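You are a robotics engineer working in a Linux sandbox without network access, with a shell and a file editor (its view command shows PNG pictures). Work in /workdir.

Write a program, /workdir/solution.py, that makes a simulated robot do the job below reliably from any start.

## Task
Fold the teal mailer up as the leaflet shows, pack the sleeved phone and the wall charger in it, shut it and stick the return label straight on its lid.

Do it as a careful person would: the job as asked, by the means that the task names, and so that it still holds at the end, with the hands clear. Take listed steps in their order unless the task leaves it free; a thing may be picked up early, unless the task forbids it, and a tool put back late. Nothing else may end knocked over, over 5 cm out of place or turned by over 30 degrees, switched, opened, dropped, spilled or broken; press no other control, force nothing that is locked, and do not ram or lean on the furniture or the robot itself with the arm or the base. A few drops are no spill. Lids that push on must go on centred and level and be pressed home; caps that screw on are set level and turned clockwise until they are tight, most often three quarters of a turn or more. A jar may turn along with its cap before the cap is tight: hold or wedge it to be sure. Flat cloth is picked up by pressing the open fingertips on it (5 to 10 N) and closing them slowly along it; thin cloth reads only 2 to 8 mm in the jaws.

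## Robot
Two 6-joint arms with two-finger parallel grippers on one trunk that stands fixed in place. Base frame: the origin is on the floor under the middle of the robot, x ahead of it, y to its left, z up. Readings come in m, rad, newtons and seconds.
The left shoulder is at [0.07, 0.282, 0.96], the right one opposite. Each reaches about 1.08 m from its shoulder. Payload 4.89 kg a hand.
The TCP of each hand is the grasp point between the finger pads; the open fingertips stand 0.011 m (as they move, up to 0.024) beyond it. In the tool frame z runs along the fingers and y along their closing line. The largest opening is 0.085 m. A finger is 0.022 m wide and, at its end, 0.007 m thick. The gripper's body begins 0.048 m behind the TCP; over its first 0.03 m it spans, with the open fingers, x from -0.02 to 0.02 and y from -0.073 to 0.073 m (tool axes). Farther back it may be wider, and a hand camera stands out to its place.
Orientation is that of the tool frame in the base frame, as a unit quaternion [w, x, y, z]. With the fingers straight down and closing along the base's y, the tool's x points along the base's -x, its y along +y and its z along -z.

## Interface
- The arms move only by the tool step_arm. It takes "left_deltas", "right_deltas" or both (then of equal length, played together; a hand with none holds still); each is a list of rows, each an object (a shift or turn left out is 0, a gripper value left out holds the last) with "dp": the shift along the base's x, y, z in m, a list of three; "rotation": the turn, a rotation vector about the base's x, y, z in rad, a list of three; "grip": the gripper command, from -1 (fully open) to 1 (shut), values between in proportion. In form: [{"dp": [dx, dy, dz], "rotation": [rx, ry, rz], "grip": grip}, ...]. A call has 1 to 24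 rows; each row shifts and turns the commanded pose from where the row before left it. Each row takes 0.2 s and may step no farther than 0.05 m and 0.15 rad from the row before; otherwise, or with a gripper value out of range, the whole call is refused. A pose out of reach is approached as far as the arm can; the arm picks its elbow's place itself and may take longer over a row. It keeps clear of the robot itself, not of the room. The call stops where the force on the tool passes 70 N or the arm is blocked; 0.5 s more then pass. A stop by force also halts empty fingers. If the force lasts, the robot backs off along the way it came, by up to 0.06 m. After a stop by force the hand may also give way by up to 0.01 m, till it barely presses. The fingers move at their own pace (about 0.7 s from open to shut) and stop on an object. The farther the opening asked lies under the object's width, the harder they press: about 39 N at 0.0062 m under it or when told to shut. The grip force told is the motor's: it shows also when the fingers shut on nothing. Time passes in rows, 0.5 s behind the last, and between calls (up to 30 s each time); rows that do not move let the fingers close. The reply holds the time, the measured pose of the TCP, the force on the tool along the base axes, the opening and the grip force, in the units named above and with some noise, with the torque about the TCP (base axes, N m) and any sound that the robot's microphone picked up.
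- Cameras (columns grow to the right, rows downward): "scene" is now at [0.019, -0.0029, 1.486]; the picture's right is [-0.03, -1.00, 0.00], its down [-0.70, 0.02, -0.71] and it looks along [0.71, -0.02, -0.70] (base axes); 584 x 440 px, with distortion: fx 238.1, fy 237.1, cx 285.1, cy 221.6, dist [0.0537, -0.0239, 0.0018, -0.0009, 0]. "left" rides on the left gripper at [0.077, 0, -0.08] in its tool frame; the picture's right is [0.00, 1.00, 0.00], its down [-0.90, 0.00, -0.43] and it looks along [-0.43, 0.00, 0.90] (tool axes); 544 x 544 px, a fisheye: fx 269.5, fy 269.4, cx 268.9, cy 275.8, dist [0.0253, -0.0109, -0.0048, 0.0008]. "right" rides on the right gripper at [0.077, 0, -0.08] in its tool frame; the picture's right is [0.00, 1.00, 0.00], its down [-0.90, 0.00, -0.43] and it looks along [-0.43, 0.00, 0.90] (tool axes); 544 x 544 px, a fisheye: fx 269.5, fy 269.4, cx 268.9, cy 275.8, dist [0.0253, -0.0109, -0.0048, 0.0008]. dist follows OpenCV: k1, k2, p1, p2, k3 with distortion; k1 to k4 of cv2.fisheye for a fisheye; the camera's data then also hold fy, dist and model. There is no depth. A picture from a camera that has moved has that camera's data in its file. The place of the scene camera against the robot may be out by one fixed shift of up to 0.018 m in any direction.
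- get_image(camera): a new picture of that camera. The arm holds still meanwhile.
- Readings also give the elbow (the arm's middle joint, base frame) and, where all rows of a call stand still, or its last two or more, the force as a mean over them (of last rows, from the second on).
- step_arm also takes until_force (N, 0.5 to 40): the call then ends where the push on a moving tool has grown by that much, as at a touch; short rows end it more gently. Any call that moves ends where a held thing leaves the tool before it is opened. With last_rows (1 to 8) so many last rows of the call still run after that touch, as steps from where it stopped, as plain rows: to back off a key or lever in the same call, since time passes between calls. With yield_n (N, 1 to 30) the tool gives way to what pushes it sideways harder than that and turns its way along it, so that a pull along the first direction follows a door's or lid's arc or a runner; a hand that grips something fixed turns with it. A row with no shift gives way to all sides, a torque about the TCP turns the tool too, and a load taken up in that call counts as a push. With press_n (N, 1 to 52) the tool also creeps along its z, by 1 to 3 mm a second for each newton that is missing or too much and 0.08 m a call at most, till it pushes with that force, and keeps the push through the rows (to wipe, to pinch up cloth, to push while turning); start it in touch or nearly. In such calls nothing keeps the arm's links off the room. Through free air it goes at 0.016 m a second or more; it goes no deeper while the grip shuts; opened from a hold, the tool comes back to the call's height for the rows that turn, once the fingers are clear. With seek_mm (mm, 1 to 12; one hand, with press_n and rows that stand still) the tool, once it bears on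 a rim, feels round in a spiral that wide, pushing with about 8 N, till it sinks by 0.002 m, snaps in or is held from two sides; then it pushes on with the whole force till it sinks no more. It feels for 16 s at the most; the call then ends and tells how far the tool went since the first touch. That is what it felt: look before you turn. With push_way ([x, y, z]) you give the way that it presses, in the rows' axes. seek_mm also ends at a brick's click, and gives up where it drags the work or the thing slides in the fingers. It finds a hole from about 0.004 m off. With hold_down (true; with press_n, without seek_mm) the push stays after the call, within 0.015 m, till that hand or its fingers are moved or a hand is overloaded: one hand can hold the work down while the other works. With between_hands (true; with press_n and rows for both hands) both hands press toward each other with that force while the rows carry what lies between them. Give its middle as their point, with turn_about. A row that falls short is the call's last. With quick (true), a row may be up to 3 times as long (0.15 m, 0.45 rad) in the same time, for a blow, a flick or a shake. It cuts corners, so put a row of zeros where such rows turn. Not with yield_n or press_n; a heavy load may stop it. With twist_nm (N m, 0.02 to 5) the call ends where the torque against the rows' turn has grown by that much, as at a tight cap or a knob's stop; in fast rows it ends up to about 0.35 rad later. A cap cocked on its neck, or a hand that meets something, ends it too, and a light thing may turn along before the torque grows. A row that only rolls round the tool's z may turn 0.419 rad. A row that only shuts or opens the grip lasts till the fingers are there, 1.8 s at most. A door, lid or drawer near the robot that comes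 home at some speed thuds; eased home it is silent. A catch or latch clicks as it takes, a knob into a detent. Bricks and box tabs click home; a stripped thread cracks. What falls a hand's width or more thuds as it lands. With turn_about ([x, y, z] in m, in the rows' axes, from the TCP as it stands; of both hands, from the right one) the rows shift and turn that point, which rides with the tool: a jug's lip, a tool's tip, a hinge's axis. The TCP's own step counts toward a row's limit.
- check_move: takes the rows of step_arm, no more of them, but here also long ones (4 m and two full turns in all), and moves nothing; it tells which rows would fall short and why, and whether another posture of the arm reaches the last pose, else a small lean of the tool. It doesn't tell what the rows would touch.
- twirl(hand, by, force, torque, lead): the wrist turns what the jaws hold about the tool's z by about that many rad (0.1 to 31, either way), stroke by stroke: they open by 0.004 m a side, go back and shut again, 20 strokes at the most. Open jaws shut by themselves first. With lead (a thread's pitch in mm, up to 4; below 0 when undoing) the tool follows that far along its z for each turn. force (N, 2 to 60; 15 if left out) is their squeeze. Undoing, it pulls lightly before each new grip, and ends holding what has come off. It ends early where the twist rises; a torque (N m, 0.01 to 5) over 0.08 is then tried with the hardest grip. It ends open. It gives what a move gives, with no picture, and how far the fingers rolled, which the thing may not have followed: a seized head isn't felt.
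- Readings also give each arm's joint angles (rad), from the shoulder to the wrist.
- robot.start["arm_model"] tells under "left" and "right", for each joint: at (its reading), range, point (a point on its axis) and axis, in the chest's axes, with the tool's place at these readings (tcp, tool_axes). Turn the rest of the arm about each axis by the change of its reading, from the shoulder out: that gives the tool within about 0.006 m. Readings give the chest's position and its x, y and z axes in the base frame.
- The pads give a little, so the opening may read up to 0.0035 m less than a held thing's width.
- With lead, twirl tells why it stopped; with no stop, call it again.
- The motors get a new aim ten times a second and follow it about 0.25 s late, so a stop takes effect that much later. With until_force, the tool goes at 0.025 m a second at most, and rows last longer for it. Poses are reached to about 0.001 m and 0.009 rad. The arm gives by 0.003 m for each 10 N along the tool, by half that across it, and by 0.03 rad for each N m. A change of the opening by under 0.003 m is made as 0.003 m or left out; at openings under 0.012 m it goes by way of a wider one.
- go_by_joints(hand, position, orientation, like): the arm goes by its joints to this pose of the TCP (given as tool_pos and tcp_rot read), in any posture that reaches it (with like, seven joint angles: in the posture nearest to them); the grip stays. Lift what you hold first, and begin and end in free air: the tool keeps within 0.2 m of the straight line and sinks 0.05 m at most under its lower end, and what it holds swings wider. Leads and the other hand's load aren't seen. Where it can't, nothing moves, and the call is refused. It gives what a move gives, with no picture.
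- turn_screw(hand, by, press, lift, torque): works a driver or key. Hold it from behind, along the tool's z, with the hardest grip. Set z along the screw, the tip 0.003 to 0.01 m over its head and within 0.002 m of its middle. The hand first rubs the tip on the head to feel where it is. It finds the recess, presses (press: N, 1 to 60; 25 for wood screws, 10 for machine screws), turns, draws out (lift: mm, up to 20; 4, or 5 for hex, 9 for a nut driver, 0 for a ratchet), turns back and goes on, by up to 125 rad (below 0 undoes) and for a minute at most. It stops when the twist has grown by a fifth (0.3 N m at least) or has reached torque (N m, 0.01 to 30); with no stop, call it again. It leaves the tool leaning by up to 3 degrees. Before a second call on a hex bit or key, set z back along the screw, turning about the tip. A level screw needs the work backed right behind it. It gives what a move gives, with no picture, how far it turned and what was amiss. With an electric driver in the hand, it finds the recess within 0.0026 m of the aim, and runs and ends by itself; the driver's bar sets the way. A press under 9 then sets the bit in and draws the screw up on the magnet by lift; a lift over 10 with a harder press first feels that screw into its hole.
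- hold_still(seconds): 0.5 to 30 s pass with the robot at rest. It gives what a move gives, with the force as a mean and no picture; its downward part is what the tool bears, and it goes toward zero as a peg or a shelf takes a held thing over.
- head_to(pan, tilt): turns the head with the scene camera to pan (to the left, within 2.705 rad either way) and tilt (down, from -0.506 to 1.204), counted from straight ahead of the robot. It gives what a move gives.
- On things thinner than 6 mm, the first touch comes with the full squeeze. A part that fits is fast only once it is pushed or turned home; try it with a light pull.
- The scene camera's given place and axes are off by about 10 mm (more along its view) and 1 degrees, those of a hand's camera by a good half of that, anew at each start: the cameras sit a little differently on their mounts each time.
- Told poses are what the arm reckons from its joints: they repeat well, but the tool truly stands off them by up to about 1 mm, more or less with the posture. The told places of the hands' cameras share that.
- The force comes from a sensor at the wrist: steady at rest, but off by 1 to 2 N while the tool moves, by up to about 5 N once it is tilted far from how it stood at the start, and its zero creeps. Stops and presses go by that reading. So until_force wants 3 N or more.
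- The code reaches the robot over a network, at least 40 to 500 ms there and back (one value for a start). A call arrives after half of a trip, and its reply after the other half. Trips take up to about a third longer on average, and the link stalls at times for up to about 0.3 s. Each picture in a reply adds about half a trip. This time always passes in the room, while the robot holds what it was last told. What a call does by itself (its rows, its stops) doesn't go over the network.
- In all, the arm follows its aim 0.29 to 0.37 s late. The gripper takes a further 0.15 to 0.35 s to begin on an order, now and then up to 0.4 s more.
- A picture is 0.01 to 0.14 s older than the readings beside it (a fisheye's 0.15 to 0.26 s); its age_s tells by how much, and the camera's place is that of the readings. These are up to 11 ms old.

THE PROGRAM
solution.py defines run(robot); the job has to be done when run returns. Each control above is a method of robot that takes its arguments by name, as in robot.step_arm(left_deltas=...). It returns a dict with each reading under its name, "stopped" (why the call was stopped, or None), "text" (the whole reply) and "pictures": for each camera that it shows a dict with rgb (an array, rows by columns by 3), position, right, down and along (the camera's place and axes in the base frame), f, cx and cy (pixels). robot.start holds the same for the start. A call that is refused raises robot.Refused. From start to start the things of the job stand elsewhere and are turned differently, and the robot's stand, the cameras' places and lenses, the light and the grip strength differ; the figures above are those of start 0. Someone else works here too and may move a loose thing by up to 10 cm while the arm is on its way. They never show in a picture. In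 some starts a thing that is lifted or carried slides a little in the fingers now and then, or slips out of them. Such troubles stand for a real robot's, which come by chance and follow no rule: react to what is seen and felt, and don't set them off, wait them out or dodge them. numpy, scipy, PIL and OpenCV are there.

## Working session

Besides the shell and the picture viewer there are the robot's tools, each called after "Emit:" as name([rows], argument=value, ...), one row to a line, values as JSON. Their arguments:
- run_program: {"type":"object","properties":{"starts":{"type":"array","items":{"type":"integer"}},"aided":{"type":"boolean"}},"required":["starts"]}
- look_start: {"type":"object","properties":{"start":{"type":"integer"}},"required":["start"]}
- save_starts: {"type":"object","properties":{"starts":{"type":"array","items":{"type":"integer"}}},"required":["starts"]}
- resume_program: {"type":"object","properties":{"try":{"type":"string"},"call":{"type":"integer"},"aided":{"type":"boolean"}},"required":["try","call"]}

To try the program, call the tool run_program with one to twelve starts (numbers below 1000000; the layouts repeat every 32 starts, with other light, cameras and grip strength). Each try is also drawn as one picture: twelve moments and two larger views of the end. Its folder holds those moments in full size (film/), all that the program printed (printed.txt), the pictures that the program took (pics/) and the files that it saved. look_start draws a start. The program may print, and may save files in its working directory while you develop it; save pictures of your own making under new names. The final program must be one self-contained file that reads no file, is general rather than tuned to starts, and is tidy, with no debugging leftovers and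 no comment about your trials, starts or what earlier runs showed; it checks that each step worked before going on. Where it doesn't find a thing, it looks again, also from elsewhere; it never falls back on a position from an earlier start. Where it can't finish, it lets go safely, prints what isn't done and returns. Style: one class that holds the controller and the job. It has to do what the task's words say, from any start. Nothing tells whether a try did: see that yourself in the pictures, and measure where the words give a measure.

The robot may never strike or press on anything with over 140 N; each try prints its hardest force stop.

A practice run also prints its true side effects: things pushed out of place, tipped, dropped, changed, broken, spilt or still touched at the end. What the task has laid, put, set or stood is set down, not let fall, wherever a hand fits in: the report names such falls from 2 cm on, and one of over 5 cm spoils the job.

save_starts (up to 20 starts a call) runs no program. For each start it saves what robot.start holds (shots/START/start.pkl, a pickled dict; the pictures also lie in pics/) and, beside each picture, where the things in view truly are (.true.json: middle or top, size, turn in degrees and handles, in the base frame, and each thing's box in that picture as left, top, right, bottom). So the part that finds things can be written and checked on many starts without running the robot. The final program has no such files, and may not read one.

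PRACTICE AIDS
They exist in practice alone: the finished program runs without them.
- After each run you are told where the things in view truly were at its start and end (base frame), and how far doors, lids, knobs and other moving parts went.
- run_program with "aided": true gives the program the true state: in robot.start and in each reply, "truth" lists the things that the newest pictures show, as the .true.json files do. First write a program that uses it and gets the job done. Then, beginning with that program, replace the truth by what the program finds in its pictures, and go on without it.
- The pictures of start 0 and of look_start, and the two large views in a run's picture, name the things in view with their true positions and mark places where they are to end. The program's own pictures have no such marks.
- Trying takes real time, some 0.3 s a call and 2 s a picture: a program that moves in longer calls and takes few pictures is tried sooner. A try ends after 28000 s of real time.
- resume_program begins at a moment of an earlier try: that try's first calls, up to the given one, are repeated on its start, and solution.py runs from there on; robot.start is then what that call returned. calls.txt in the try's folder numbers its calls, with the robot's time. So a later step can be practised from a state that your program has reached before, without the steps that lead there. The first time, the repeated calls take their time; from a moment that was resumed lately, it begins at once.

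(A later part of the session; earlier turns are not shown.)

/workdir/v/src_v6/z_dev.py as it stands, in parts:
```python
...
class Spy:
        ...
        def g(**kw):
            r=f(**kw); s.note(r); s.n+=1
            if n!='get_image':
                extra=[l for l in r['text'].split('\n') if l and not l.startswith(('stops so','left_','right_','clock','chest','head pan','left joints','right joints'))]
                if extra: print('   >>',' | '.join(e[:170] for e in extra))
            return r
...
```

Emit:
run_program(starts=[35,37,40,41,44,48,51,79], aided=true)

```text
start 35: the program ran to its end; ended at 639 s after 291 calls; force stops 0; side effects: none; picture: runs/045_start35/film.png
truly, at the start (base frame, m): teal mailer middle [0.745, 0.011, 0.741], turned -126.0 degrees; sleeved phone middle [0.686, 0.223, 0.748], turned -85.0 degrees; teal mailer inside top [0.749, 0.009, 0.743], turned -126.0 degrees; wall charger middle [0.978, 0.27, 0.751], turned -154.0 degrees; return label middle [0.968, 0.191, 0.793], turned -110.0 degrees; teal mailer right inner wall middle [0.64, -0.137, 0.741], turned to 0.0 degrees (shut 90.0, open 0.0); teal mailer right wall top middle [0.658, -0.111, 0.741], turned to 0.0 degrees (shut 90.0, open 0.0); teal mailer right front ear middle [0.617, -0.03, 0.741], turned to -0.0 degrees (shut 90.0, open 0.0); teal mailer right outer wall middle [0.677, -0.084, 0.741], turned to -0.0 degrees (shut 90.0, open 0.0); teal mailer right back ear middle [0.748, -0.123, 0.741], turned to 0.0 degrees (shut 90.0, open 0.0); orange silicone pad middle [0.707, 0.473, 0.753], turned -90.0 degrees; teal mailer front wall middle [0.679, 0.058, 0.741], turned to 0.0 degrees (shut 90.0, open 0.0); teal mailer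 right lid wing middle [0.82, -0.163, 0.741], turned to 0.0 degrees (shut 90.0, open 0.0); pressure plate middle [0.795, 0.473, 0.755], turned -90.0 degrees; teal mailer back wall middle [0.812, -0.036, 0.741], turned to -0.0 degrees (shut 90.0, open 0.0); brass thumb nut middle [0.717, 0.574, 0.748], turned -90.0 degrees
truly, at the end (base frame, m): return label middle [0.695, -0.127, 0.799], turned -97.0 degrees; teal mailer left wall top middle [0.708, -0.025, 0.799], turned to 92.8 degrees (shut 90.0, open 0.0); teal mailer right wall top middle [0.688, -0.194, 0.799], turned to 92.6 degrees (shut 90.0, open 0.0); teal mailer right lid wing middle [0.69, -0.184, 0.776], turned to 96.1 degrees (shut 90.0, open 0.0); teal mailer left lid wing middle [0.707, -0.036, 0.776], turned to 98.7 degrees (shut 90.0, open 0.0); teal mailer left outer wall middle [0.708, -0.021, 0.771], turned to 89.5 degrees (shut 90.0, open 0.0); teal mailer right outer wall middle [0.687, -0.197, 0.771], turned to 89.5 degrees (shut 90.0, open 0.0); teal mailer left inner wall middle [0.707, -0.029, 0.771], turned to 86.5 degrees (shut 90.0, open 0.0); teal mailer right inner wall middle [0.688, -0.19, 0.771], turned to 86.7 degrees (shut 90.0, open 0.0); teal mailer lid middle [0.698, -0.109, 0.797], turned to 91.5 degrees (shut 90.0, open 0.0); teal mailer front wall middle [0.645, -0.103, 0.77], turned to 89.3 degrees (shut 90.0, open 0.0); teal mailer tuck flap middle [0.648, -0.104, 0.769], turned to 88.0 degrees (shut 90.0, open 0.0); teal mailer back wall middle [0.749, -0.115, 0.771], turned to 91.1 degrees (shut 90.0, open 0.0); steel label block middle [0.984, 0.186, 0.766], turned -110.0 degrees
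truly, parts that move: teal mailer right inner wall turns from 90 (shut) to 0 (open) degrees: 0 at the start, 0 to 109.4 on the way, 86.7 at the end; teal mailer right wall top turns from 90 (shut) to 0 (open) degrees: 0 at the start, 0 to 92.9 on the way, 92.6 at the end; teal mailer right front ear turns from 90 (shut) to 0 (open) degrees: -0 at the start, -76.2 to 161.3 on the way, 89.5 at the end; teal mailer right outer wall turns from 90 (shut) to 0 (open) degrees: -0 at the start, -0 to 92.4 on the way, 89.5 at the end; teal mailer right back ear turns from 90 (shut) to 0 (open) degrees: 0 at the start, -36.6 to 154.8 on the way, 89.5 at the end; teal mailer front wall turns from 90 (shut) to 0 (open) degrees: 0 at the start, -0.7 to 160.5 on the way, 89.3 at the end; teal mailer right lid wing turns from 90 (shut) to 0 (open) degrees: 0 at the start, 0 to 172 on the way, 96.1 at the end; teal mailer back wall turns from 90 (shut) to 0 (open) degrees: -0 at the start, -0.4 to 152.2 on the way, 91.1 at the end
The mailer is folded, packed, shut and labelled.

start 37: the program ran to its end; ended at 589 s after 292 calls; force stops 0; side effects: none; picture: runs/045_start37/film.png
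truly, at the start (base frame, m): teal mailer middle [0.738, -0.127, 0.741], turned -103.0 degrees; sleeved phone middle [0.803, 0.147, 0.748], turned -35.0 degrees; teal mailer inside top [0.742, -0.128, 0.743], turned -103.0 degrees; wall charger middle [0.957, 0.114, 0.751], turned -109.0 degrees; return label middle [0.922, 0.01, 0.793], turned -88.0 degrees; teal mailer right front ear middle [0.636, -0.214, 0.741], turned to -0.0 degrees (shut 90.0, open 0.0); teal mailer right outer wall middle [0.712, -0.241, 0.741], turned to -0.0 degrees (shut 90.0, open 0.0); teal mailer right wall top middle [0.705, -0.273, 0.741], turned to 0.0 degrees (shut 90.0, open 0.0); teal mailer front wall middle [0.659, -0.109, 0.741], turned to 0.0 degrees (shut 90.0, open 0.0); teal mailer right inner wall middle [0.697, -0.304, 0.741], turned to 0.0 degrees (shut 90.0, open 0.0); orange silicone pad middle [0.707, 0.323, 0.753], turned -90.0 degrees; teal mailer right back ear middle [0.792, -0.25, 0.741], turned to 0.0 degrees (shut 90.0, open 0.0); pressure plate middle [0.795, 0.323, 0.755], turned -90.0 degrees; teal mailer back wall middle [0.817, -0.145, 0.741], turned to -0.0 degrees (shut 90.0, open 0.0); teal mailer left front ear middle [0.684, -0.004, 0.741], turned to -0.0 degrees (shut 90.0, open 0.0); grey press parts mat middle [0.811, 0.323, 0.745], turned -90.0 degrees
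truly, at the end (base frame, m): return label middle [0.699, -0.153, 0.799], turned -93.0 degrees; teal mailer left wall top middle [0.704, -0.049, 0.799], turned to 92.7 degrees (shut 90.0, open 0.0); teal mailer right wall top middle [0.696, -0.22, 0.799], turned to 93.1 degrees (shut 90.0, open 0.0); teal mailer left lid wing middle [0.705, -0.061, 0.776], turned to 98.0 degrees (shut 90.0, open 0.0); teal mailer right lid wing middle [0.697, -0.21, 0.776], turned to 95.1 degrees (shut 90.0, open 0.0); teal mailer left outer wall middle [0.704, -0.046, 0.771], turned to 89.5 degrees (shut 90.0, open 0.0); teal mailer right outer wall middle [0.696, -0.223, 0.771], turned to 89.5 degrees (shut 90.0, open 0.0); teal mailer left inner wall middle [0.704, -0.053, 0.771], turned to 86.5 degrees (shut 90.0, open 0.0); teal mailer right inner wall middle [0.696, -0.216, 0.771], turned to 86.2 degrees (shut 90.0, open 0.0); teal mailer lid middle [0.7, -0.134, 0.797], turned to 91.5 degrees (shut 90.0, open 0.0); teal mailer front wall middle [0.647, -0.132, 0.77], turned to 89.3 degrees (shut 90.0, open 0.0); teal mailer tuck flap middle [0.65, -0.132, 0.769], turned to 88.0 degrees (shut 90.0, open 0.0); teal mailer back wall middle [0.752, -0.137, 0.771], turned to 91.1 degrees (shut 90.0, open 0.0); steel label block middle [0.939, 0.01, 0.766], turned -88.0 degrees; orange silicone pad middle [0.707, 0.323, 0.753], turned -90.0 degrees
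truly, parts that move: teal mailer right front ear turns from 90 (shut) to 0 (open) degrees: -0 at the start, -75.4 to 161.8 on the way, 89.4 at the end; teal mailer right outer wall turns from 90 (shut) to 0 (open) degrees: -0 at the start, -0 to 93.1 on the way, 89.5 at the end; teal mailer right wall top turns from 90 (shut) to 0 (open) degrees: 0 at the start, 0 to 94.7 on the way, 93.1 at the end; teal mailer front wall turns from 90 (shut) to 0 (open) degrees: 0 at the start, -0.5 to 160.2 on the way, 89.3 at the end; teal mailer right inner wall turns from 90 (shut) to 0 (open) degrees: 0 at the start, 0 to 110.2 on the way, 86.2 at the end; teal mailer right back ear turns from 90 (shut) to 0 (open) degrees: 0 at the start, -41.6 to 153 on the way, 89.5 at the end; teal mailer back wall turns from 90 (shut) to 0 (open) degrees: -0 at the start, -0.3 to 154 on the way, 91.1 at the end; teal mailer left front ear turns from 90 (shut) to 0 (open) degrees: -0 at the start, -75.4 to 162.5 on the way, 89.4 at the end
The mailer is folded, packed, shut and labelled.

start 40: the program ran to its end; ended at 728 s after 313 calls; force stops 0; side effects: none; picture: runs/045_start40/film.png
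truly, at the start (base frame, m): teal mailer middle [0.72, -0.27, 0.741], turned -94.0 degrees; sleeved phone middle [0.81, 0.065, 0.748], turned -161.0 degrees; teal mailer inside top [0.724, -0.27, 0.743], turned -94.0 degrees; wall charger middle [0.975, 0.013, 0.751], turned 94.0 degrees; return label middle [0.871, -0.057, 0.793], turned -62.0 degrees; teal mailer right front ear middle [0.632, -0.371, 0.741], turned to -0.0 degrees (shut 90.0, open 0.0); teal mailer right wall top middle [0.708, -0.419, 0.741], turned to 0.0 degrees (shut 90.0, open 0.0); teal mailer right outer wall middle [0.711, -0.387, 0.741], turned to -0.0 degrees (shut 90.0, open 0.0); teal mailer right inner wall middle [0.706, -0.451, 0.741], turned to 0.0 degrees (shut 90.0, open 0.0); teal mailer right back ear middle [0.791, -0.383, 0.741], turned to 0.0 degrees (shut 90.0, open 0.0); teal mailer front wall middle [0.639, -0.264, 0.741], turned to 0.0 degrees (shut 90.0, open 0.0); teal mailer back wall middle [0.801, -0.276, 0.741], turned to -0.0 degrees (shut 90.0, open 0.0); teal mailer right lid wing middle [0.874, -0.38, 0.741], turned to 0.0 degrees (shut 90.0, open 0.0); orange silicone pad middle [0.657, 0.273, 0.753], turned -90.0 degrees; teal mailer left front ear middle [0.648, -0.156, 0.741], turned to -0.0 degrees (shut 90.0, open 0.0); teal mailer lid middle [0.881, -0.282, 0.741], turned to -0.0 degrees (shut 90.0, open 0.0)
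truly, at the end (base frame, m): return label middle [0.651, -0.234, 0.799], turned -92.0 degrees; teal mailer right wall top middle [0.648, -0.299, 0.799], turned to 93.1 degrees (shut 90.0, open 0.0); teal mailer left wall top middle [0.656, -0.128, 0.799], turned to 93.3 degrees (shut 90.0, open 0.0); teal mailer right front ear middle [0.619, -0.297, 0.769], turned to 89.5 degrees (shut 90.0, open 0.0); teal mailer left front ear middle [0.626, -0.127, 0.769], turned to 89.5 degrees (shut 90.0, open 0.0); teal mailer right lid wing middle [0.65, -0.288, 0.776], turned to 95.7 degrees (shut 90.0, open 0.0); teal mailer left lid wing middle [0.656, -0.14, 0.776], turned to 99.3 degrees (shut 90.0, open 0.0); teal mailer right outer wall middle [0.648, -0.302, 0.771], turned to 89.5 degrees (shut 90.0, open 0.0); teal mailer left outer wall middle [0.656, -0.125, 0.771], turned to 89.5 degrees (shut 90.0, open 0.0); teal mailer right inner wall middle [0.649, -0.295, 0.771], turned to 86.2 degrees (shut 90.0, open 0.0); teal mailer left inner wall middle [0.655, -0.132, 0.771], turned to 85.9 degrees (shut 90.0, open 0.0); teal mailer lid middle [0.652, -0.214, 0.797], turned to 91.5 degrees (shut 90.0, open 0.0); teal mailer front wall middle [0.599, -0.211, 0.77], turned to 89.3 degrees (shut 90.0, open 0.0); teal mailer tuck flap middle [0.602, -0.211, 0.769], turned to 88.0 degrees (shut 90.0, open 0.0); teal mailer back wall middle [0.704, -0.216, 0.771], turned to 91.1 degrees (shut 90.0, open 0.0); steel label block middle [0.886, -0.05, 0.766], turned -62.0 degrees
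truly, parts that move: teal mailer right front ear turns from 90 (shut) to 0 (open) degrees: -0 at the start, -75.6 to 164.1 on the way, 89.5 at the end; teal mailer right wall top turns from 90 (shut) to 0 (open) degrees: 0 at the start, 0 to 94.9 on the way, 93.1 at the end; teal mailer right outer wall turns from 90 (shut) to 0 (open) degrees: -0 at the start, -0 to 92.5 on the way, 89.5 at the end; teal mailer right inner wall turns from 90 (shut) to 0 (open) degrees: 0 at the start, 0 to 109.3 on the way, 86.2 at the end; teal mailer right back ear turns from 90 (shut) to 0 (open) degrees: 0 at the start, -43.7 to 149.6 on the way, 89.5 at the end; teal mailer front wall turns from 90 (shut) to 0 (open) degrees: 0 at the start, -0.7 to 160.3 on the way, 89.3 at the end; teal mailer back wall turns from 90 (shut) to 0 (open) degrees: -0 at the start, -0.4 to 154.5 on the way, 91.1 at the end; teal mailer right lid wing turns from 90 (shut) to 0 (open) degrees: 0 at the start, 0 to 172 on the way, 95.7 at the end
The mailer is folded, packed, shut and labelled.

start 41: the program ran to its end; ended at 577 s after 272 calls; force stops 0; side effects: none; picture: runs/045_start41/film.png
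truly, at the start (base frame, m): teal mailer middle [0.79, -0.284, 0.741], turned -69.0 degrees; sleeved phone middle [0.77, 0.152, 0.748], turned 166.0 degrees; teal mailer inside top [0.793, -0.282, 0.743], turned -69.0 degrees; wall charger middle [0.879, -0.048, 0.751], turned -63.0 degrees; return label middle [0.991, 0.126, 0.793], turned -72.0 degrees; teal mailer front wall middle [0.714, -0.313, 0.741], turned to 0.0 degrees (shut 90.0, open 0.0); teal mailer right front ear middle [0.755, -0.413, 0.741], turned to -0.0 degrees (shut 90.0, open 0.0); teal mailer left front ear middle [0.676, -0.213, 0.741], turned to -0.0 degrees (shut 90.0, open 0.0); teal mailer right outer wall middle [0.833, -0.393, 0.741], turned to -0.0 degrees (shut 90.0, open 0.0); teal mailer right wall top middle [0.845, -0.423, 0.741], turned to 0.0 degrees (shut 90.0, open 0.0); teal mailer right inner wall middle [0.856, -0.453, 0.741], turned to 0.0 degrees (shut 90.0, open 0.0); teal mailer left inner wall middle [0.723, -0.115, 0.741], turned to 0.0 degrees (shut 90.0, open 0.0); teal mailer left outer wall middle [0.747, -0.174, 0.741], turned to -0.0 degrees (shut 90.0, open 0.0); orange silicone pad middle [0.757, 0.323, 0.753], turned -90.0 degrees; teal mailer left wall top middle [0.735, -0.144, 0.741], turned to 0.0 degrees (shut 90.0, open 0.0); teal mailer back wall middle [0.866, -0.254, 0.741], turned to -0.0 degrees (shut 90.0, open 0.0)
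truly, at the end (base frame, m): return label middle [0.749, -0.245, 0.799], turned -93.0 degrees; teal mailer left wall top middle [0.756, -0.141, 0.799], turned to 91.6 degrees (shut 90.0, open 0.0); teal mailer right wall top middle [0.746, -0.312, 0.799], turned to 93.4 degrees (shut 90.0, open 0.0); teal mailer right front ear middle [0.716, -0.31, 0.769], turned to 89.5 degrees (shut 90.0, open 0.0); teal mailer left lid wing middle [0.756, -0.153, 0.776], turned to 98.4 degrees (shut 90.0, open 0.0); teal mailer right lid wing middle [0.748, -0.302, 0.776], turned to 94.8 degrees (shut 90.0, open 0.0); teal mailer left outer wall middle [0.756, -0.138, 0.771], turned to 89.5 degrees (shut 90.0, open 0.0); teal mailer right outer wall middle [0.746, -0.315, 0.771], turned to 89.5 degrees (shut 90.0, open 0.0); teal mailer left inner wall middle [0.755, -0.145, 0.771], turned to 87.7 degrees (shut 90.0, open 0.0); teal mailer right inner wall middle [0.746, -0.308, 0.771], turned to 85.9 degrees (shut 90.0, open 0.0); teal mailer lid middle [0.751, -0.226, 0.797], turned to 91.5 degrees (shut 90.0, open 0.0); teal mailer front wall middle [0.698, -0.223, 0.77], turned to 89.3 degrees (shut 90.0, open 0.0); teal mailer tuck flap middle [0.701, -0.224, 0.769], turned to 88.0 degrees (shut 90.0, open 0.0); teal mailer back wall middle [0.803, -0.229, 0.771], turned to 91.1 degrees (shut 90.0, open 0.0)
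truly, parts that move: teal mailer front wall turns from 90 (shut) to 0 (open) degrees: 0 at the start, -0.6 to 159.8 on the way, 89.3 at the end; teal mailer right front ear turns from 90 (shut) to 0 (open) degrees: -0 at the start, -73.9 to 160.3 on the way, 89.5 at the end; teal mailer left front ear turns from 90 (shut) to 0 (open) degrees: -0 at the start, -73.9 to 160.1 on the way, 89.4 at the end; teal mailer right outer wall turns from 90 (shut) to 0 (open) degrees: -0 at the start, -0 to 93 on the way, 89.5 at the end; teal mailer right wall top turns from 90 (shut) to 0 (open) degrees: 0 at the start, 0 to 95 on the way, 93.4 at the end; teal mailer right inner wall turns from 90 (shut) to 0 (open) degrees: 0 at the start, 0 to 111.2 on the way, 85.9 at the end; teal mailer left inner wall turns from 90 (shut) to 0 (open) degrees: 0 at the start, 0 to 109 on the way, 87.7 at the end; teal mailer left outer wall turns from 90 (shut) to 0 (open) degrees: -0 at the start, -0.1 to 90.4 on the way, 89.5 at the end
The mailer is folded, packed, shut and labelled.

start 44: the program ran to its end; ended at 574 s after 295 calls; force stops 0; side effects: none; picture: runs/045_start44/film.png
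truly, at the start (base frame, m): teal mailer middle [0.785, -0.129, 0.741], turned -107.0 degrees; sleeved phone middle [0.754, 0.195, 0.748], turned 70.0 degrees; teal mailer inside top [0.789, -0.13, 0.743], turned -107.0 degrees; wall charger middle [0.876, 0.13, 0.751], turned -40.0 degrees; return label middle [0.913, 0.03, 0.793], turned -129.0 degrees; orange silicone pad middle [0.707, 0.373, 0.753], turned -90.0 degrees; pressure plate middle [0.795, 0.373, 0.755], turned -90.0 degrees; teal mailer right front ear middle [0.677, -0.209, 0.741], turned to -0.0 degrees (shut 90.0, open 0.0); brass thumb nut middle [0.717, 0.474, 0.748], turned -90.0 degrees; grey press parts mat middle [0.811, 0.373, 0.745], turned -90.0 degrees; teal mailer front wall middle [0.707, -0.105, 0.741], turned to 0.0 degrees (shut 90.0, open 0.0); teal mailer right outer wall middle [0.751, -0.242, 0.741], turned to -0.0 degrees (shut 90.0, open 0.0); teal mailer right wall top middle [0.741, -0.273, 0.741], turned to 0.0 degrees (shut 90.0, open 0.0); teal mailer right inner wall middle [0.732, -0.303, 0.741], turned to 0.0 degrees (shut 90.0, open 0.0); brass thumb nut middle [0.717, 0.528, 0.748], turned -90.0 degrees; red clamp bar middle [0.875, 0.373, 0.755], turned -90.0 degrees
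truly, at the end (base frame, m): return label middle [0.698, -0.141, 0.799], turned -92.0 degrees; teal mailer right wall top middle [0.697, -0.206, 0.799], turned to 92.7 degrees (shut 90.0, open 0.0); teal mailer left wall top middle [0.703, -0.035, 0.799], turned to 92.6 degrees (shut 90.0, open 0.0); teal mailer right lid wing middle [0.698, -0.196, 0.776], turned to 95.2 degrees (shut 90.0, open 0.0); teal mailer left lid wing middle [0.703, -0.046, 0.776], turned to 97.2 degrees (shut 90.0, open 0.0); teal mailer right outer wall middle [0.697, -0.209, 0.771], turned to 89.5 degrees (shut 90.0, open 0.0); teal mailer left outer wall middle [0.703, -0.032, 0.771], turned to 89.5 degrees (shut 90.0, open 0.0); teal mailer right inner wall middle [0.697, -0.202, 0.771], turned to 86.6 degrees (shut 90.0, open 0.0); teal mailer left inner wall middle [0.703, -0.039, 0.771], turned to 86.7 degrees (shut 90.0, open 0.0); teal mailer lid middle [0.7, -0.121, 0.797], turned to 91.5 degrees (shut 90.0, open 0.0); teal mailer front wall middle [0.647, -0.119, 0.77], turned to 89.3 degrees (shut 90.0, open 0.0); teal mailer tuck flap middle [0.65, -0.119, 0.769], turned to 88.0 degrees (shut 90.0, open 0.0); teal mailer back wall middle [0.752, -0.122, 0.771], turned to 91.1 degrees (shut 90.0, open 0.0); steel label block middle [0.926, 0.02, 0.766], turned -129.0 degrees
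truly, parts that move: teal mailer right front ear turns from 90 (shut) to 0 (open) degrees: -0 at the start, -75 to 163.6 on the way, 89.5 at the end; teal mailer front wall turns from 90 (shut) to 0 (open) degrees: 0 at the start, -0.8 to 160.1 on the way, 89.3 at the end; teal mailer right outer wall turns from 90 (shut) to 0 (open) degrees: -0 at the start, -0 to 93.1 on the way, 89.5 at the end; teal mailer right wall top turns from 90 (shut) to 0 (open) degrees: 0 at the start, 0 to 94.2 on the way, 92.7 at the end; teal mailer right inner wall turns from 90 (shut) to 0 (open) degrees: 0 at the start, 0 to 109.3 on the way, 86.6 at the end; teal mailer right back ear turns from 90 (shut) to 0 (open) degrees: 0 at the start, -39.6 to 154.6 on the way, 89.5 at the end; teal mailer left front ear turns from 90 (shut) to 0 (open) degrees: -0 at the start, -75 to 159.9 on the way, 89.5 at the end; teal mailer left wall top turns from 90 (shut) to 0 (open) degrees: 0 at the start, -0.2 to 98.9 on the way, 92.6 at the end
The mailer is folded, packed, shut and labelled.

start 48: the program ran to its end; ended at 609 s after 299 calls; force stops 0; side effects: none; picture: runs/045_start48/film.png
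truly, at the start (base frame, m): teal mailer middle [0.812, -0.243, 0.741], turned -145.0 degrees; sleeved phone middle [0.921, 0.029, 0.748], turned -177.0 degrees; teal mailer inside top [0.814, -0.246, 0.743], turned -145.0 degrees; wall charger middle [0.82, 0.188, 0.751], turned -94.0 degrees; return label middle [1.048, 0.085, 0.793], turned -121.0 degrees; orange silicone pad middle [0.757, 0.323, 0.753], turned -90.0 degrees; pressure plate middle [0.845, 0.323, 0.755], turned -90.0 degrees; teal mailer right front ear middle [0.678, -0.239, 0.741], turned to -0.0 degrees (shut 90.0, open 0.0); grey press parts mat middle [0.861, 0.323, 0.745], turned -90.0 degrees; teal mailer right inner wall middle [0.663, -0.347, 0.741], turned to -0.0 degrees (shut 90.0, open 0.0); brass thumb nut middle [0.767, 0.424, 0.748], turned -90.0 degrees; teal mailer right wall top middle [0.689, -0.329, 0.741], turned to -0.0 degrees (shut 90.0, open 0.0); teal mailer right outer wall middle [0.716, -0.31, 0.741], turned to -0.0 degrees (shut 90.0, open 0.0); red clamp bar middle [0.925, 0.323, 0.755], turned -90.0 degrees; teal mailer front wall middle [0.766, -0.176, 0.741], turned to 0.0 degrees (shut 90.0, open 0.0); brass thumb nut middle [0.767, 0.478, 0.748], turned -90.0 degrees
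truly, at the end (base frame, m): return label middle [0.75, -0.168, 0.799], turned -94.0 degrees; teal mailer left wall top middle [0.759, -0.064, 0.799], turned to 91.9 degrees (shut 90.0, open 0.0); teal mailer right wall top middle [0.746, -0.234, 0.799], turned to 92.9 degrees (shut 90.0, open 0.0); teal mailer right lid wing middle [0.748, -0.224, 0.776], turned to 95.0 degrees (shut 90.0, open 0.0); teal mailer left lid wing middle [0.759, -0.075, 0.776], turned to 98.2 degrees (shut 90.0, open 0.0); teal mailer left outer wall middle [0.76, -0.061, 0.771], turned to 89.5 degrees (shut 90.0, open 0.0); teal mailer right outer wall middle [0.746, -0.237, 0.771], turned to 89.5 degrees (shut 90.0, open 0.0); teal mailer left inner wall middle [0.759, -0.068, 0.771], turned to 87.4 degrees (shut 90.0, open 0.0); teal mailer right inner wall middle [0.746, -0.23, 0.771], turned to 86.4 degrees (shut 90.0, open 0.0); teal mailer lid middle [0.753, -0.149, 0.797], turned to 91.5 degrees (shut 90.0, open 0.0); teal mailer front wall middle [0.7, -0.145, 0.77], turned to 89.3 degrees (shut 90.0, open 0.0); teal mailer tuck flap middle [0.703, -0.145, 0.769], turned to 88.0 degrees (shut 90.0, open 0.0); teal mailer back wall middle [0.804, -0.153, 0.771], turned to 91.1 degrees (shut 90.0, open 0.0); orange silicone pad middle [0.757, 0.323, 0.753], turned -90.0 degrees; steel label block middle [1.063, 0.076, 0.766], turned -121.0 degrees
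truly, parts that move: teal mailer right front ear turns from 90 (shut) to 0 (open) degrees: -0 at the start, -74.7 to 162.4 on the way, 89.5 at the end; teal mailer right inner wall turns from 90 (shut) to 0 (open) degrees: -0 at the start, -0 to 110.4 on the way, 86.4 at the end; teal mailer right wall top turns from 90 (shut) to 0 (open) degrees: -0 at the start, -0 to 94.6 on the way, 92.9 at the end; teal mailer right outer wall turns from 90 (shut) to 0 (open) degrees: -0 at the start, -0 to 92.7 on the way, 89.5 at the end; teal mailer front wall turns from 90 (shut) to 0 (open) degrees: 0 at the start, -0.9 to 160 on the way, 89.3 at the end; teal mailer right lid wing turns from 90 (shut) to 0 (open) degrees: 0 at the start, 0 to 172 on the way, 95 at the end; teal mailer right back ear turns from 90 (shut) to 0 (open) degrees: 0 at the start, -37.1 to 155.7 on the way, 89.5 at the end; teal mailer lid turns from 90 (shut) to 0 (open) degrees: -0 at the start, -62.4 to 91.5 on the way, 91.5 at the end
The mailer is folded, packed, shut and labelled.

start 51: the program ran to its end; ended at 641 s after 293 calls; force stops 0; side effects: none; picture: runs/045_start51/film.png
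truly, at the start (base frame, m): teal mailer middle [0.689, -0.198, 0.741], turned -109.0 degrees; sleeved phone middle [0.77, 0.132, 0.748], turned 179.0 degrees; teal mailer inside top [0.692, -0.199, 0.743], turned -109.0 degrees; wall charger middle [0.901, -0.061, 0.751], turned 70.0 degrees; return label middle [0.912, 0.048, 0.793], turned -119.0 degrees; teal mailer right wall top middle [0.641, -0.339, 0.741], turned to 0.0 degrees (shut 90.0, open 0.0); teal mailer right outer wall middle [0.651, -0.309, 0.741], turned to -0.0 degrees (shut 90.0, open 0.0); teal mailer right inner wall middle [0.63, -0.37, 0.741], turned to 0.0 degrees (shut 90.0, open 0.0); teal mailer right front ear middle [0.578, -0.274, 0.741], turned to -0.0 degrees (shut 90.0, open 0.0); teal mailer right back ear middle [0.73, -0.325, 0.741], turned to 0.0 degrees (shut 90.0, open 0.0); teal mailer front wall middle [0.612, -0.171, 0.741], turned to 0.0 degrees (shut 90.0, open 0.0); orange silicone pad middle [0.657, 0.323, 0.753], turned -90.0 degrees; teal mailer back wall middle [0.766, -0.224, 0.741], turned to -0.0 degrees (shut 90.0, open 0.0); pressure plate middle [0.745, 0.323, 0.755], turned -90.0 degrees; teal mailer right lid wing middle [0.81, -0.342, 0.741], turned to 0.0 degrees (shut 90.0, open 0.0); grey press parts mat middle [0.761, 0.323, 0.745], turned -90.0 degrees
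truly, at the end (base frame, m): return label middle [0.65, -0.214, 0.799], turned -93.0 degrees; teal mailer left wall top middle [0.653, -0.111, 0.799], turned to 92.6 degrees (shut 90.0, open 0.0); teal mailer right wall top middle [0.646, -0.281, 0.799], turned to 93.2 degrees (shut 90.0, open 0.0); teal mailer right lid wing middle [0.647, -0.271, 0.776], turned to 95.3 degrees (shut 90.0, open 0.0); teal mailer left lid wing middle [0.654, -0.122, 0.776], turned to 98.8 degrees (shut 90.0, open 0.0); teal mailer left outer wall middle [0.654, -0.107, 0.771], turned to 89.5 degrees (shut 90.0, open 0.0); teal mailer right outer wall middle [0.645, -0.284, 0.771], turned to 89.5 degrees (shut 90.0, open 0.0); teal mailer left inner wall middle [0.653, -0.115, 0.771], turned to 86.7 degrees (shut 90.0, open 0.0); teal mailer right inner wall middle [0.646, -0.277, 0.771], turned to 86.0 degrees (shut 90.0, open 0.0); teal mailer lid middle [0.65, -0.196, 0.797], turned to 91.5 degrees (shut 90.0, open 0.0); teal mailer front wall middle [0.597, -0.193, 0.77], turned to 89.3 degrees (shut 90.0, open 0.0); teal mailer tuck flap middle [0.6, -0.194, 0.769], turned to 88.0 degrees (shut 90.0, open 0.0); teal mailer back wall middle [0.701, -0.198, 0.771], turned to 91.1 degrees (shut 90.0, open 0.0); steel label block middle [0.926, 0.039, 0.766], turned -119.0 degrees
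truly, parts that move: teal mailer right wall top turns from 90 (shut) to 0 (open) degrees: 0 at the start, 0 to 96.2 on the way, 93.2 at the end; teal mailer right outer wall turns from 90 (shut) to 0 (open) degrees: -0 at the start, -0 to 92.4 on the way, 89.5 at the end; teal mailer right inner wall turns from 90 (shut) to 0 (open) degrees: 0 at the start, 0 to 109.7 on the way, 86 at the end; teal mailer right front ear turns from 90 (shut) to 0 (open) degrees: -0 at the start, -75.6 to 162 on the way, 89.5 at the end; teal mailer right back ear turns from 90 (shut) to 0 (open) degrees: 0 at the start, -44.9 to 154.7 on the way, 89.5 at the end; teal mailer front wall turns from 90 (shut) to 0 (open) degrees: 0 at the start, -0.6 to 160.3 on the way, 89.3 at the end; teal mailer back wall turns from 90 (shut) to 0 (open) degrees: -0 at the start, -0.4 to 155.1 on the way, 91.1 at the end; teal mailer right lid wing turns from 90 (shut) to 0 (open) degrees: 0 at the start, 0 to 172 on the way, 95.3 at the end
The mailer is folded, packed, shut and labelled.

start 79: the program ran to its end; ended at 582 s after 293 calls; force stops 0; side effects: none; picture: runs/045_start79/film.png
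truly, at the start (base frame, m): teal mailer middle [0.889, -0.292, 0.741], turned 62.0 degrees; sleeved phone middle [0.807, 0.095, 0.748], turned 100.0 degrees; teal mailer inside top [0.885, -0.29, 0.743], turned 62.0 degrees; wall charger middle [0.954, 0.2, 0.751], turned -15.0 degrees; return label middle [0.926, 0.067, 0.793], turned -98.0 degrees; orange silicone pad middle [0.807, 0.323, 0.753], turned -90.0 degrees; teal mailer tuck flap middle [0.68, -0.179, 0.741], turned to -0.0 degrees (shut 90.0, open 0.0); teal mailer left lid wing middle [0.7, -0.301, 0.741], turned to 0.0 degrees (shut 90.0, open 0.0); pressure plate middle [0.895, 0.323, 0.755], turned -90.0 degrees; teal mailer lid middle [0.747, -0.215, 0.741], turned to -0.0 degrees (shut 90.0, open 0.0); brass thumb nut middle [0.817, 0.424, 0.748], turned -90.0 degrees; grey press parts mat middle [0.911, 0.323, 0.745], turned -90.0 degrees; teal mailer left back ear middle [0.767, -0.349, 0.741], turned to 0.0 degrees (shut 90.0, open 0.0); teal mailer back wall middle [0.817, -0.253, 0.741], turned to -0.0 degrees (shut 90.0, open 0.0); steel label block middle [0.943, 0.064, 0.766], turned -98.0 degrees; brass thumb nut middle [0.817, 0.478, 0.748], turned -90.0 degrees
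truly, at the end (base frame, m): return label middle [0.801, -0.157, 0.799], turned -96.0 degrees; teal mailer left wall top middle [0.812, -0.053, 0.799], turned to 92.7 degrees (shut 90.0, open 0.0); teal mailer right wall top middle [0.795, -0.222, 0.799], turned to 92.7 degrees (shut 90.0, open 0.0); teal mailer left lid wing middle [0.812, -0.064, 0.776], turned to 98.6 degrees (shut 90.0, open 0.0); teal mailer right lid wing middle [0.797, -0.213, 0.776], turned to 94.7 degrees (shut 90.0, open 0.0); teal mailer left outer wall middle [0.813, -0.049, 0.771], turned to 89.5 degrees (shut 90.0, open 0.0); teal mailer right outer wall middle [0.795, -0.226, 0.771], turned to 89.5 degrees (shut 90.0, open 0.0); teal mailer left inner wall middle [0.812, -0.057, 0.771], turned to 86.6 degrees (shut 90.0, open 0.0); teal mailer right inner wall middle [0.796, -0.219, 0.771], turned to 86.6 degrees (shut 90.0, open 0.0); teal mailer lid middle [0.804, -0.138, 0.797], turned to 91.5 degrees (shut 90.0, open 0.0); teal mailer front wall middle [0.751, -0.132, 0.77], turned to 89.3 degrees (shut 90.0, open 0.0); teal mailer tuck flap middle [0.754, -0.133, 0.769], turned to 88.0 degrees (shut 90.0, open 0.0); teal mailer back wall middle [0.855, -0.143, 0.771], turned to 91.1 degrees (shut 90.0, open 0.0); steel label block middle [0.943, 0.064, 0.766], turned -98.0 degrees; orange silicone pad middle [0.807, 0.323, 0.753], turned -90.0 degrees; pressure plate middle [0.895, 0.323, 0.755], turned -90.0 degrees
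truly, parts that move: teal mailer tuck flap turns from 90 (shut) to 0 (open) degrees: -0 at the start, -0 to 114.4 on the way, 88 at the end; teal mailer left lid wing turns from 90 (shut) to 0 (open) degrees: 0 at the start, 0 to 172 on the way, 98.6 at the end; teal mailer lid turns from 90 (shut) to 0 (open) degrees: -0 at the start, -49.6 to 91.5 on the way, 91.5 at the end; teal mailer left back ear turns from 90 (shut) to 0 (open) degrees: 0 at the start, -37.4 to 153.9 on the way, 89.5 at the end; teal mailer back wall turns from 90 (shut) to 0 (open) degrees: -0 at the start, -0.4 to 152.5 on the way, 91.1 at the end; teal mailer left outer wall turns from 90 (shut) to 0 (open) degrees: -0 at the start, -0 to 90.4 on the way, 89.5 at the end; teal mailer left wall top turns from 90 (shut) to 0 (open) degrees: 0 at the start, -0.2 to 99.4 on the way, 92.7 at the end; teal mailer left inner wall turns from 90 (shut) to 0 (open) degrees: 0 at the start, 0 to 109.5 on the way, 86.6 at the end
The mailer is folded, packed, shut and labelled.
```

```bash
cd /workdir
cat > dev/an.py <<'E'
"""anomalies in the logs of a run"""
import sys,re,glob,collections
for f in sorted(glob.glob('/workdir/runs/%s/log.txt'%sys.argv[1])):
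    L=open(f).read().split('\n'); print('==',f.split('/')[-2]); step=''; seen=collections.Counter(); last=''
    for l in L:
        m=re.search(r'--- ([^:]*):',l)
        if m:
            step=m[1]; seen[step]+=1
            if seen[step]>1: print('  RETRY',step)
        tag='  [%s] '%step[-14:]
        if re.match(r' *[\d.]+ #',l):
            last=l.split(':')[0].split(None,2)[2]
            F=[max(abs(int(v)) for v in g.split()) for g in re.findall(r'F\(([^)]*)\)',l)]
            if max(F)>38 or re.match('resync|off c',last) or re.match(r'grip \w+ margin -',last): print(tag,re.sub(r' [A-Za-z]+=-?\d+','',l)[:150])
        elif l.startswith(('While','Not done','Trace')): print(tag,l[:150])
        elif '>>' in l and not re.search('click|as was asked',l): print(tag,last,l.strip()[:30],re.sub(r'.*(\(row|hand\):)','',l)[:70])
        elif 'saw' in l:
            m=re.search(r'saw (\w+( label)?) q([\d.]+) \[(\w+)\]( err \[ *(\S+) +(\S+?) *\] (\S+))?',l)
            q=float(m[3]); e=[abs(float(v)) for v in m.groups()[5:]] if m[5] else [0,0,0]
            ang=[(n,a,b) for n,a,b in re.findall(r'([a-z ]+) (-?\d+)\((-?\d+)\)',l) if abs(int(a)-int(b))>(8 if 'lid' in n else 14) and not re.search('top|inner',n)]
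            if q<.65 or max(e[:2])>4 or e[2]>2.5 or ang: print(tag,l.strip()[4:52],*['%s %s(%s)'%a for a in ang],re.findall(r'shot\d+',l))
E
python3 dev/an.py '045_*'
```

```text
== 045_start35
  [e back wall up]   94.4 #47 over: box(-1 -3 y-0 t0) l(-181 19 4)F(-0 -4 29)w0 r(-21 20 25)F(-1 5 41)w0
  [ the left wall]  mailer q0.89 [l] err [ 1.8 -0. ] -0.7 left outer  left outer 50(90) ['shot16']
  [pack the phone]  phone q0.76 [l] err [-4.1 -2. ] -0.4 shot26 ['shot26']
  [pack the phone]  449.3 #194 off centre 4.5: box(-1 0 y0 t0) l(-1 25 257)F(-1 1 0)w0 r(105 -44 266)F(-2 4 0)w0
  [ck the charger]  481.1 #213 grip charger margin -3 lean 12 gap 60:  box(-1 -0 y0 t0) l(-406 85 291)F(0 2 1)w0 r(105 -45 265)F(-2 3 1)w0
== 045_start37
  [e back wall up]   84.0 #47 over: box(-0 -2 y-1 t0) l(-182 21 3)F(-1 -6 26)w0 r(-20 19 25)F(-2 -1 43)w0
  [ the left wall]  mailer q0.82 [l] err [-0.2 -0.8] -0.3 left outer  left outer 50(90) ['shot16']
  [ the left wall]  mailer q0.83 [l] err [-0.4 -0.7] -0.2 left outer  left outer 50(90) []
  [ the left wall]  raised >> stopped in row 9 (left hand  the held thing left the tool; the commanded pose is now the measured 
  [ the tuck flap]  mailer q0.96 [r] err [-0.5 -1. ] 0.2 lid -29(-62  lid -29(-62) ['shot22']
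  [pack the phone]  415.5 #195 off centre 3.2: box(-1 3 y0 t0) l(-0 26 257)F(-0 -1 -1)w0 r(105 -44 265)F(-3 1 -2)w0
  [ck the charger]  444.9 #214 grip charger margin -26 lean 12 gap 60:  box(-1 2 y1 t0) l(-278 102 290)F(0 -2 -0)w0 r(108 -45 266)F(-3 1 -2)w0
  [ck the charger]  charger q0.97 [l] err [ 1.3 -0.7] -2.8 shot34 ['shot34']
== 045_start40
  [e back wall up]   98.5 #47 over: box(-1 -2 y-1 t0) l(-181 20 3)F(-1 -3 25)w0 r(-19 19 24)F(-2 1 43)w0
  [ right ears in]  mailer q0.56 [lr] err [ 1.9 -3.5] 1.0  shot10 ['shot10']
  [ right ears in]  mailer q0.56 [lr] err [ 1.9 -3.6] 1.0 []
  [ right ears in]  mailer q0.48 [lr] err [-1.   6.9] -0.9 []
  [ right ears in]  mailer q0.50 [lr] err [-0.   6.3] -0.5 []
  [ right ears in]  mailer q0.48 [lr] err [-0.1  6.7] -1.2 []
  [ right ears in]  mailer q0.49 [lr] err [-0.   6.4] -1.1 []
  [ right ears in]  mailer q0.48 [lr] err [-0.1  6.7] -1.2 []
  [ right ears in]  mailer q0.49 [lr] err [-0.   6.4] -1.1 []
  [ right ears in]  mailer q0.39 [r] err [-12.2   6.2] -0.7 back 79(  front 60(78) []
  [the right wall]  mailer q0.55 [r] err [-16.7   5.4] 0.3 right out  right outer 34(50) []
  [the right wall]  mailer q0.51 [r] err [-11.    0.2] 0.6 right out []
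  [the right wall]  half >> stopped in row 8 (right han  the held thing left the tool; the commanded pose is now the measured 
  [ the left wall]  mailer q0.88 [l] err [-0.3 -2.5] 0.1 left outer   left outer 51(90) ['shot16']
  [the right wing]  mailer q0.51 [lr] err [ 0.1 16.8] 0.7 lid -9(-20  lid -9(-20)  right wing 81(96) []
  [the right wing]  mailer q0.53 [lr] err [ 0.1 17.6] 0.1 lid -8(-20  lid -8(-20) []
  [onto the table]  mailer q0.62 [lr] err [ 2. -2.] 1.0 lid -19(-22) []
  [pack the phone]  charger q0.78 [l] err [-0.2  2. ] -2.7 []
  [pack the phone]  phone q1.00 [l] err [4.2 1. ] 0.2 shot26 ['shot26']
  [pack the phone]  480.9 #195 off centre 5.1: box(-1 -2 y-0 t0) l(-1 21 257)F(-1 1 -1)w0 r(107 -49 267)F(-1 0 0)w0
  [ck the charger]  516.3 #214 grip charger margin -27 lean 32 gap 60:  box(-1 -3 y-0 t0) l(-303 103 290)F(-0 2 -1)w0 r(106 -50 266)F(-1 0 0)w0
  [ck the charger]  gripped >> stopped in row 4 (left hand  the held thing left the tool; the commanded pose is now the measured 
  [ck the charger]  While trying to pack the charger: stopped in row 4 (left hand): the held thing left the tool; the commanded pose is now the measured one
  RETRY pack the charger
  [ck the charger]  555.7 #235 grip charger margin -9 lean 32 gap 60:  box(-1 -3 y-0 t0) l(-304 104 291)F(-0 3 -1)w0 r(106 -50 266)F(-1 -0 0)w0
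  [ck the charger]  charger q0.80 [l] err [-1.   2.7] -3.5 shot38 ['shot38']
  [ck the charger]  charger q0.78 [l] err [-1.5 -1.6] 2.7 shot41 ['shot41']
  [lower the lid]  mailer q0.42 [r] err [ 0.8 -3.6] 3.4 lid 36(34) []
  [bel on the lid]  label q0.64 [l] err [-0.1 -2.9] 0.0 shot46 ['shot46']
  [el on straight]  mailer q0.64 [lr] err [ 1.4 -1.9] -0.2 lid 91(92 []
  [el on straight]  mailer q0.64 [lr] err [ 1.4 -1.8] -0.2 lid 91(92 []
== 045_start41
  [e back wall up]   89.8 #47 over: box(-0 -2 y0 t0) l(-182 20 3)F(-2 -4 25)w0 r(-19 20 25)F(-1 4 42)w0
  [ the left wall]  mailer q0.89 [l] err [-0.9  0.3] -0.2 left outer  left outer 50(90) ['shot16']
  [ the tuck flap]  flap over >> stopped in row 2 (right han  the held thing left the tool; the commanded pose is now the measured 
  [pack the phone]  let go >> left hand out of reach, app  6: joint 3 at its end (1 is at the shoulder); short by 0.013 m and 0.
  [pack the phone]  let go >> left hand out of reach, app  1: joint 3 at its end (1 is at the shoulder); short by 0.009 m and 0.
  [pack the phone]  let go >> left hand out of reach, app  1: joint 3 at its end (1 is at the shoulder); short by 0.007 m and 0.
  [pack the phone]  let go >> left hand out of reach, app  1: joint 3 at its end (1 is at the shoulder); short by 0.007 m and 0.
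  [pack the phone]  let go >> left hand out of reach, app  1: joint 3 at its end (1 is at the shoulder); short by 0.009 m and 0.
  [pack the phone]  let go >> left hand out of reach, app  1: joint 3 at its end (1 is at the shoulder); short by 0.008 m and 0.
  [ck the charger]  let go >> left hand out of reach, app  2: joint 3 at its end (1 is at the shoulder); short by 0.011 m and 0.
  [ck the charger]  let go >> left hand out of reach, app  1: joint 3 at its end (1 is at the shoulder); short by 0.048 m and 0.
  [ck the charger]  charger q0.53 [l] err [-4.4 15.2] -87.7 shot34 ['shot34']
== 045_start44
  [e back wall up]   82.7 #47 over: box(0 -2 y-1 t0) l(-181 21 3)F(-1 -4 26)w0 r(-20 19 25)F(-0 2 41)w0
  [the right wall]  raised >> stopped in row 13 (right ha  the held thing left the tool; the commanded pose is now the measured 
  [ the left wall]  mailer q0.89 [l] err [-2.7  0.1] 0.1 left outer   left outer 50(90) ['shot18']
  [ the left wall]  half >> stopped in row 8 (left hand  the held thing left the tool; the commanded pose is now the measured 
  [ the tuck flap]  flap over >> stopped in row 4 (right han  the held thing left the tool; the commanded pose is now the measured 
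  [pack the phone]  422.1 #208 off centre 3.7:  box(2 -0 y-0 t0) l(1 25 258)F(-0 0 0)w0 r(107 -45 266)F(-2 2 -1)w0
  [bel on the lid]  label q0.61 [l] err [-2.2 -0.8] 0.2 shot44 ['shot44']
== 045_start48
  [nd the charger]  charger q0.95 [l] err [1.9 0.5] -3.4 []
  [e back wall up]   95.8 #55 over: box(-0 -2 y-0 t0) l(-182 19 3)F(-1 -5 25)w0 r(-20 21 25)F(1 3 41)w0
  [the right wall]  raised >> stopped in row 10 (right ha  the held thing left the tool; the commanded pose is now the measured 
  [ the left wall]  mailer q0.88 [l] err [-0.6  0.2] -0.3 left outer  left outer 51(90) ['shot17']
  [ck the charger]  charger q0.57 [l] err [1.4 9.5] 2.5 shot32 ['shot32']
  [ck the charger]  charger q0.80 [l] err [ 0.4 -1.2] 3.8 shot36 ['shot36']
  [bel on the lid]  label q0.57 [l] err [2.6 2.3] -3.0 shot41 ['shot41']
  [bel on the lid]  label q0.57 [l] err [2.6 2.4] -3.0 shot43 ['shot43']
  [bel on the lid]  label q0.56 [l] err [2.6 2.6] -3.1 shot45 ['shot45']
  [bel on the lid]  label q0.57 [l] err [2.7 2.9] -3.1 shot47 ['shot47']
== 045_start51
  [nd the charger]  charger q1.00 [l] err [-0.2  1.5] -6.5 []
  [e back wall up]   92.5 #47 over: box(-0 -2 y1 t0) l(-182 20 4)F(-1 -4 27)w0 r(-20 20 24)F(-1 1 46)w0
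  [ the left wall]  mailer q0.90 [l] err [-0.4  0.1] -0.2 left outer  left outer 51(90) ['shot16']
  [ the tuck flap]  forked >> stopped in row 9 (right han  the held thing left the tool; the commanded pose is now the measured 
  [ the tuck flap]  flap over >> stopped in row 4 (right han  the held thing left the tool; the commanded pose is now the measured 
  [pack the phone]  450.7 #196 off centre 5.9:  box(1 0 y0 t0) l(1 25 258)F(0 1 0)w0 r(108 -44 266)F(-1 3 3)w0
  [ck the charger]  483.6 #215 grip charger margin -29 lean 32 gap 60:  box(-1 -1 y0 t0) l(-340 102 291)F(1 1 0)w0 r(105 -46 266)F(-1 3 2)w0
== 045_start79
  [e back wall up]  mailer q0.06 [lr] err [-17.3   5.5] -18.7  shot4 ['shot4']
  [e back wall up]  mailer q0.10 [lr] err [-15.6   4. ] -19.2 []
  [e back wall up]  mailer q0.10 [lr] err [-31.9   9.8] -24.5  shot5 ['shot5']
  [e back wall up]  mailer q0.10 [lr] err [-32.6   9.6] -25.0 []
  RETRY fold the back wall up
  [e back wall up]  116.3 #70 over: box(-1 -4 y-0 t0) l(-182 20 3)F(-2 -3 23)w0 r(-20 18 26)F(-1 -1 43)w0
  [the right wall]  raised >> stopped in row 9 (right han  the held thing left the tool; the commanded pose is now the measured 
  [ the left wall]  mailer q0.86 [l] err [0.  0.2] 0.5 left outer 51  left outer 51(90) ['shot19']
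  [the right wing]  mailer q0.32 [lr] err [-0.6 11.8] -0.3 lid -16(- []
  [the right wing]  mailer q0.36 [lr] err [-0.6 17.7] 0.3 lid -13(-2 []
  [ the tuck flap]  forked >> stopped in row 9 (right han  the held thing left the tool; the commanded pose is now the measured 
  [pack the phone]  let go >> left hand out of reach, app  8: joint 3 at its end (1 is at the shoulder); short by 0.01 m and 0.1
  [pack the phone]  let go >> left hand out of reach, app  1: joint 3 at its end (1 is at the shoulder); short by 0.007 m and 0.
  [pack the phone]  let go >> left hand out of reach, app  1: joint 3 at its end (1 is at the shoulder); short by 0.006 m and 0.
  [pack the phone]  let go >> left hand out of reach, app  1: joint 3 at its end (1 is at the shoulder); short by 0.008 m and 0.
  [pack the phone]  mailer q0.51 [lr] err [-0.4  8.5] -0.6 lid -18(- []
  [pack the phone]  mailer q0.56 [lr] err [-0.6  8.6] -0.5 lid -18(- []
  [ck the charger]  let go >> left hand out of reach, app  3: joint 3 at its end (1 is at the shoulder); short by 0.027 m and 0.
  [ck the charger]  mailer q0.49 [lr] err [0.6 8.4] 0.2 lid -17(-24) []
  [ck the charger]  mailer q0.51 [lr] err [0.7 6.6] 0.2 lid -20(-24) []
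  [ck the charger]  charger q0.50 [l] err [-2.9  4.3] 0.6 shot37 ['shot37']
```

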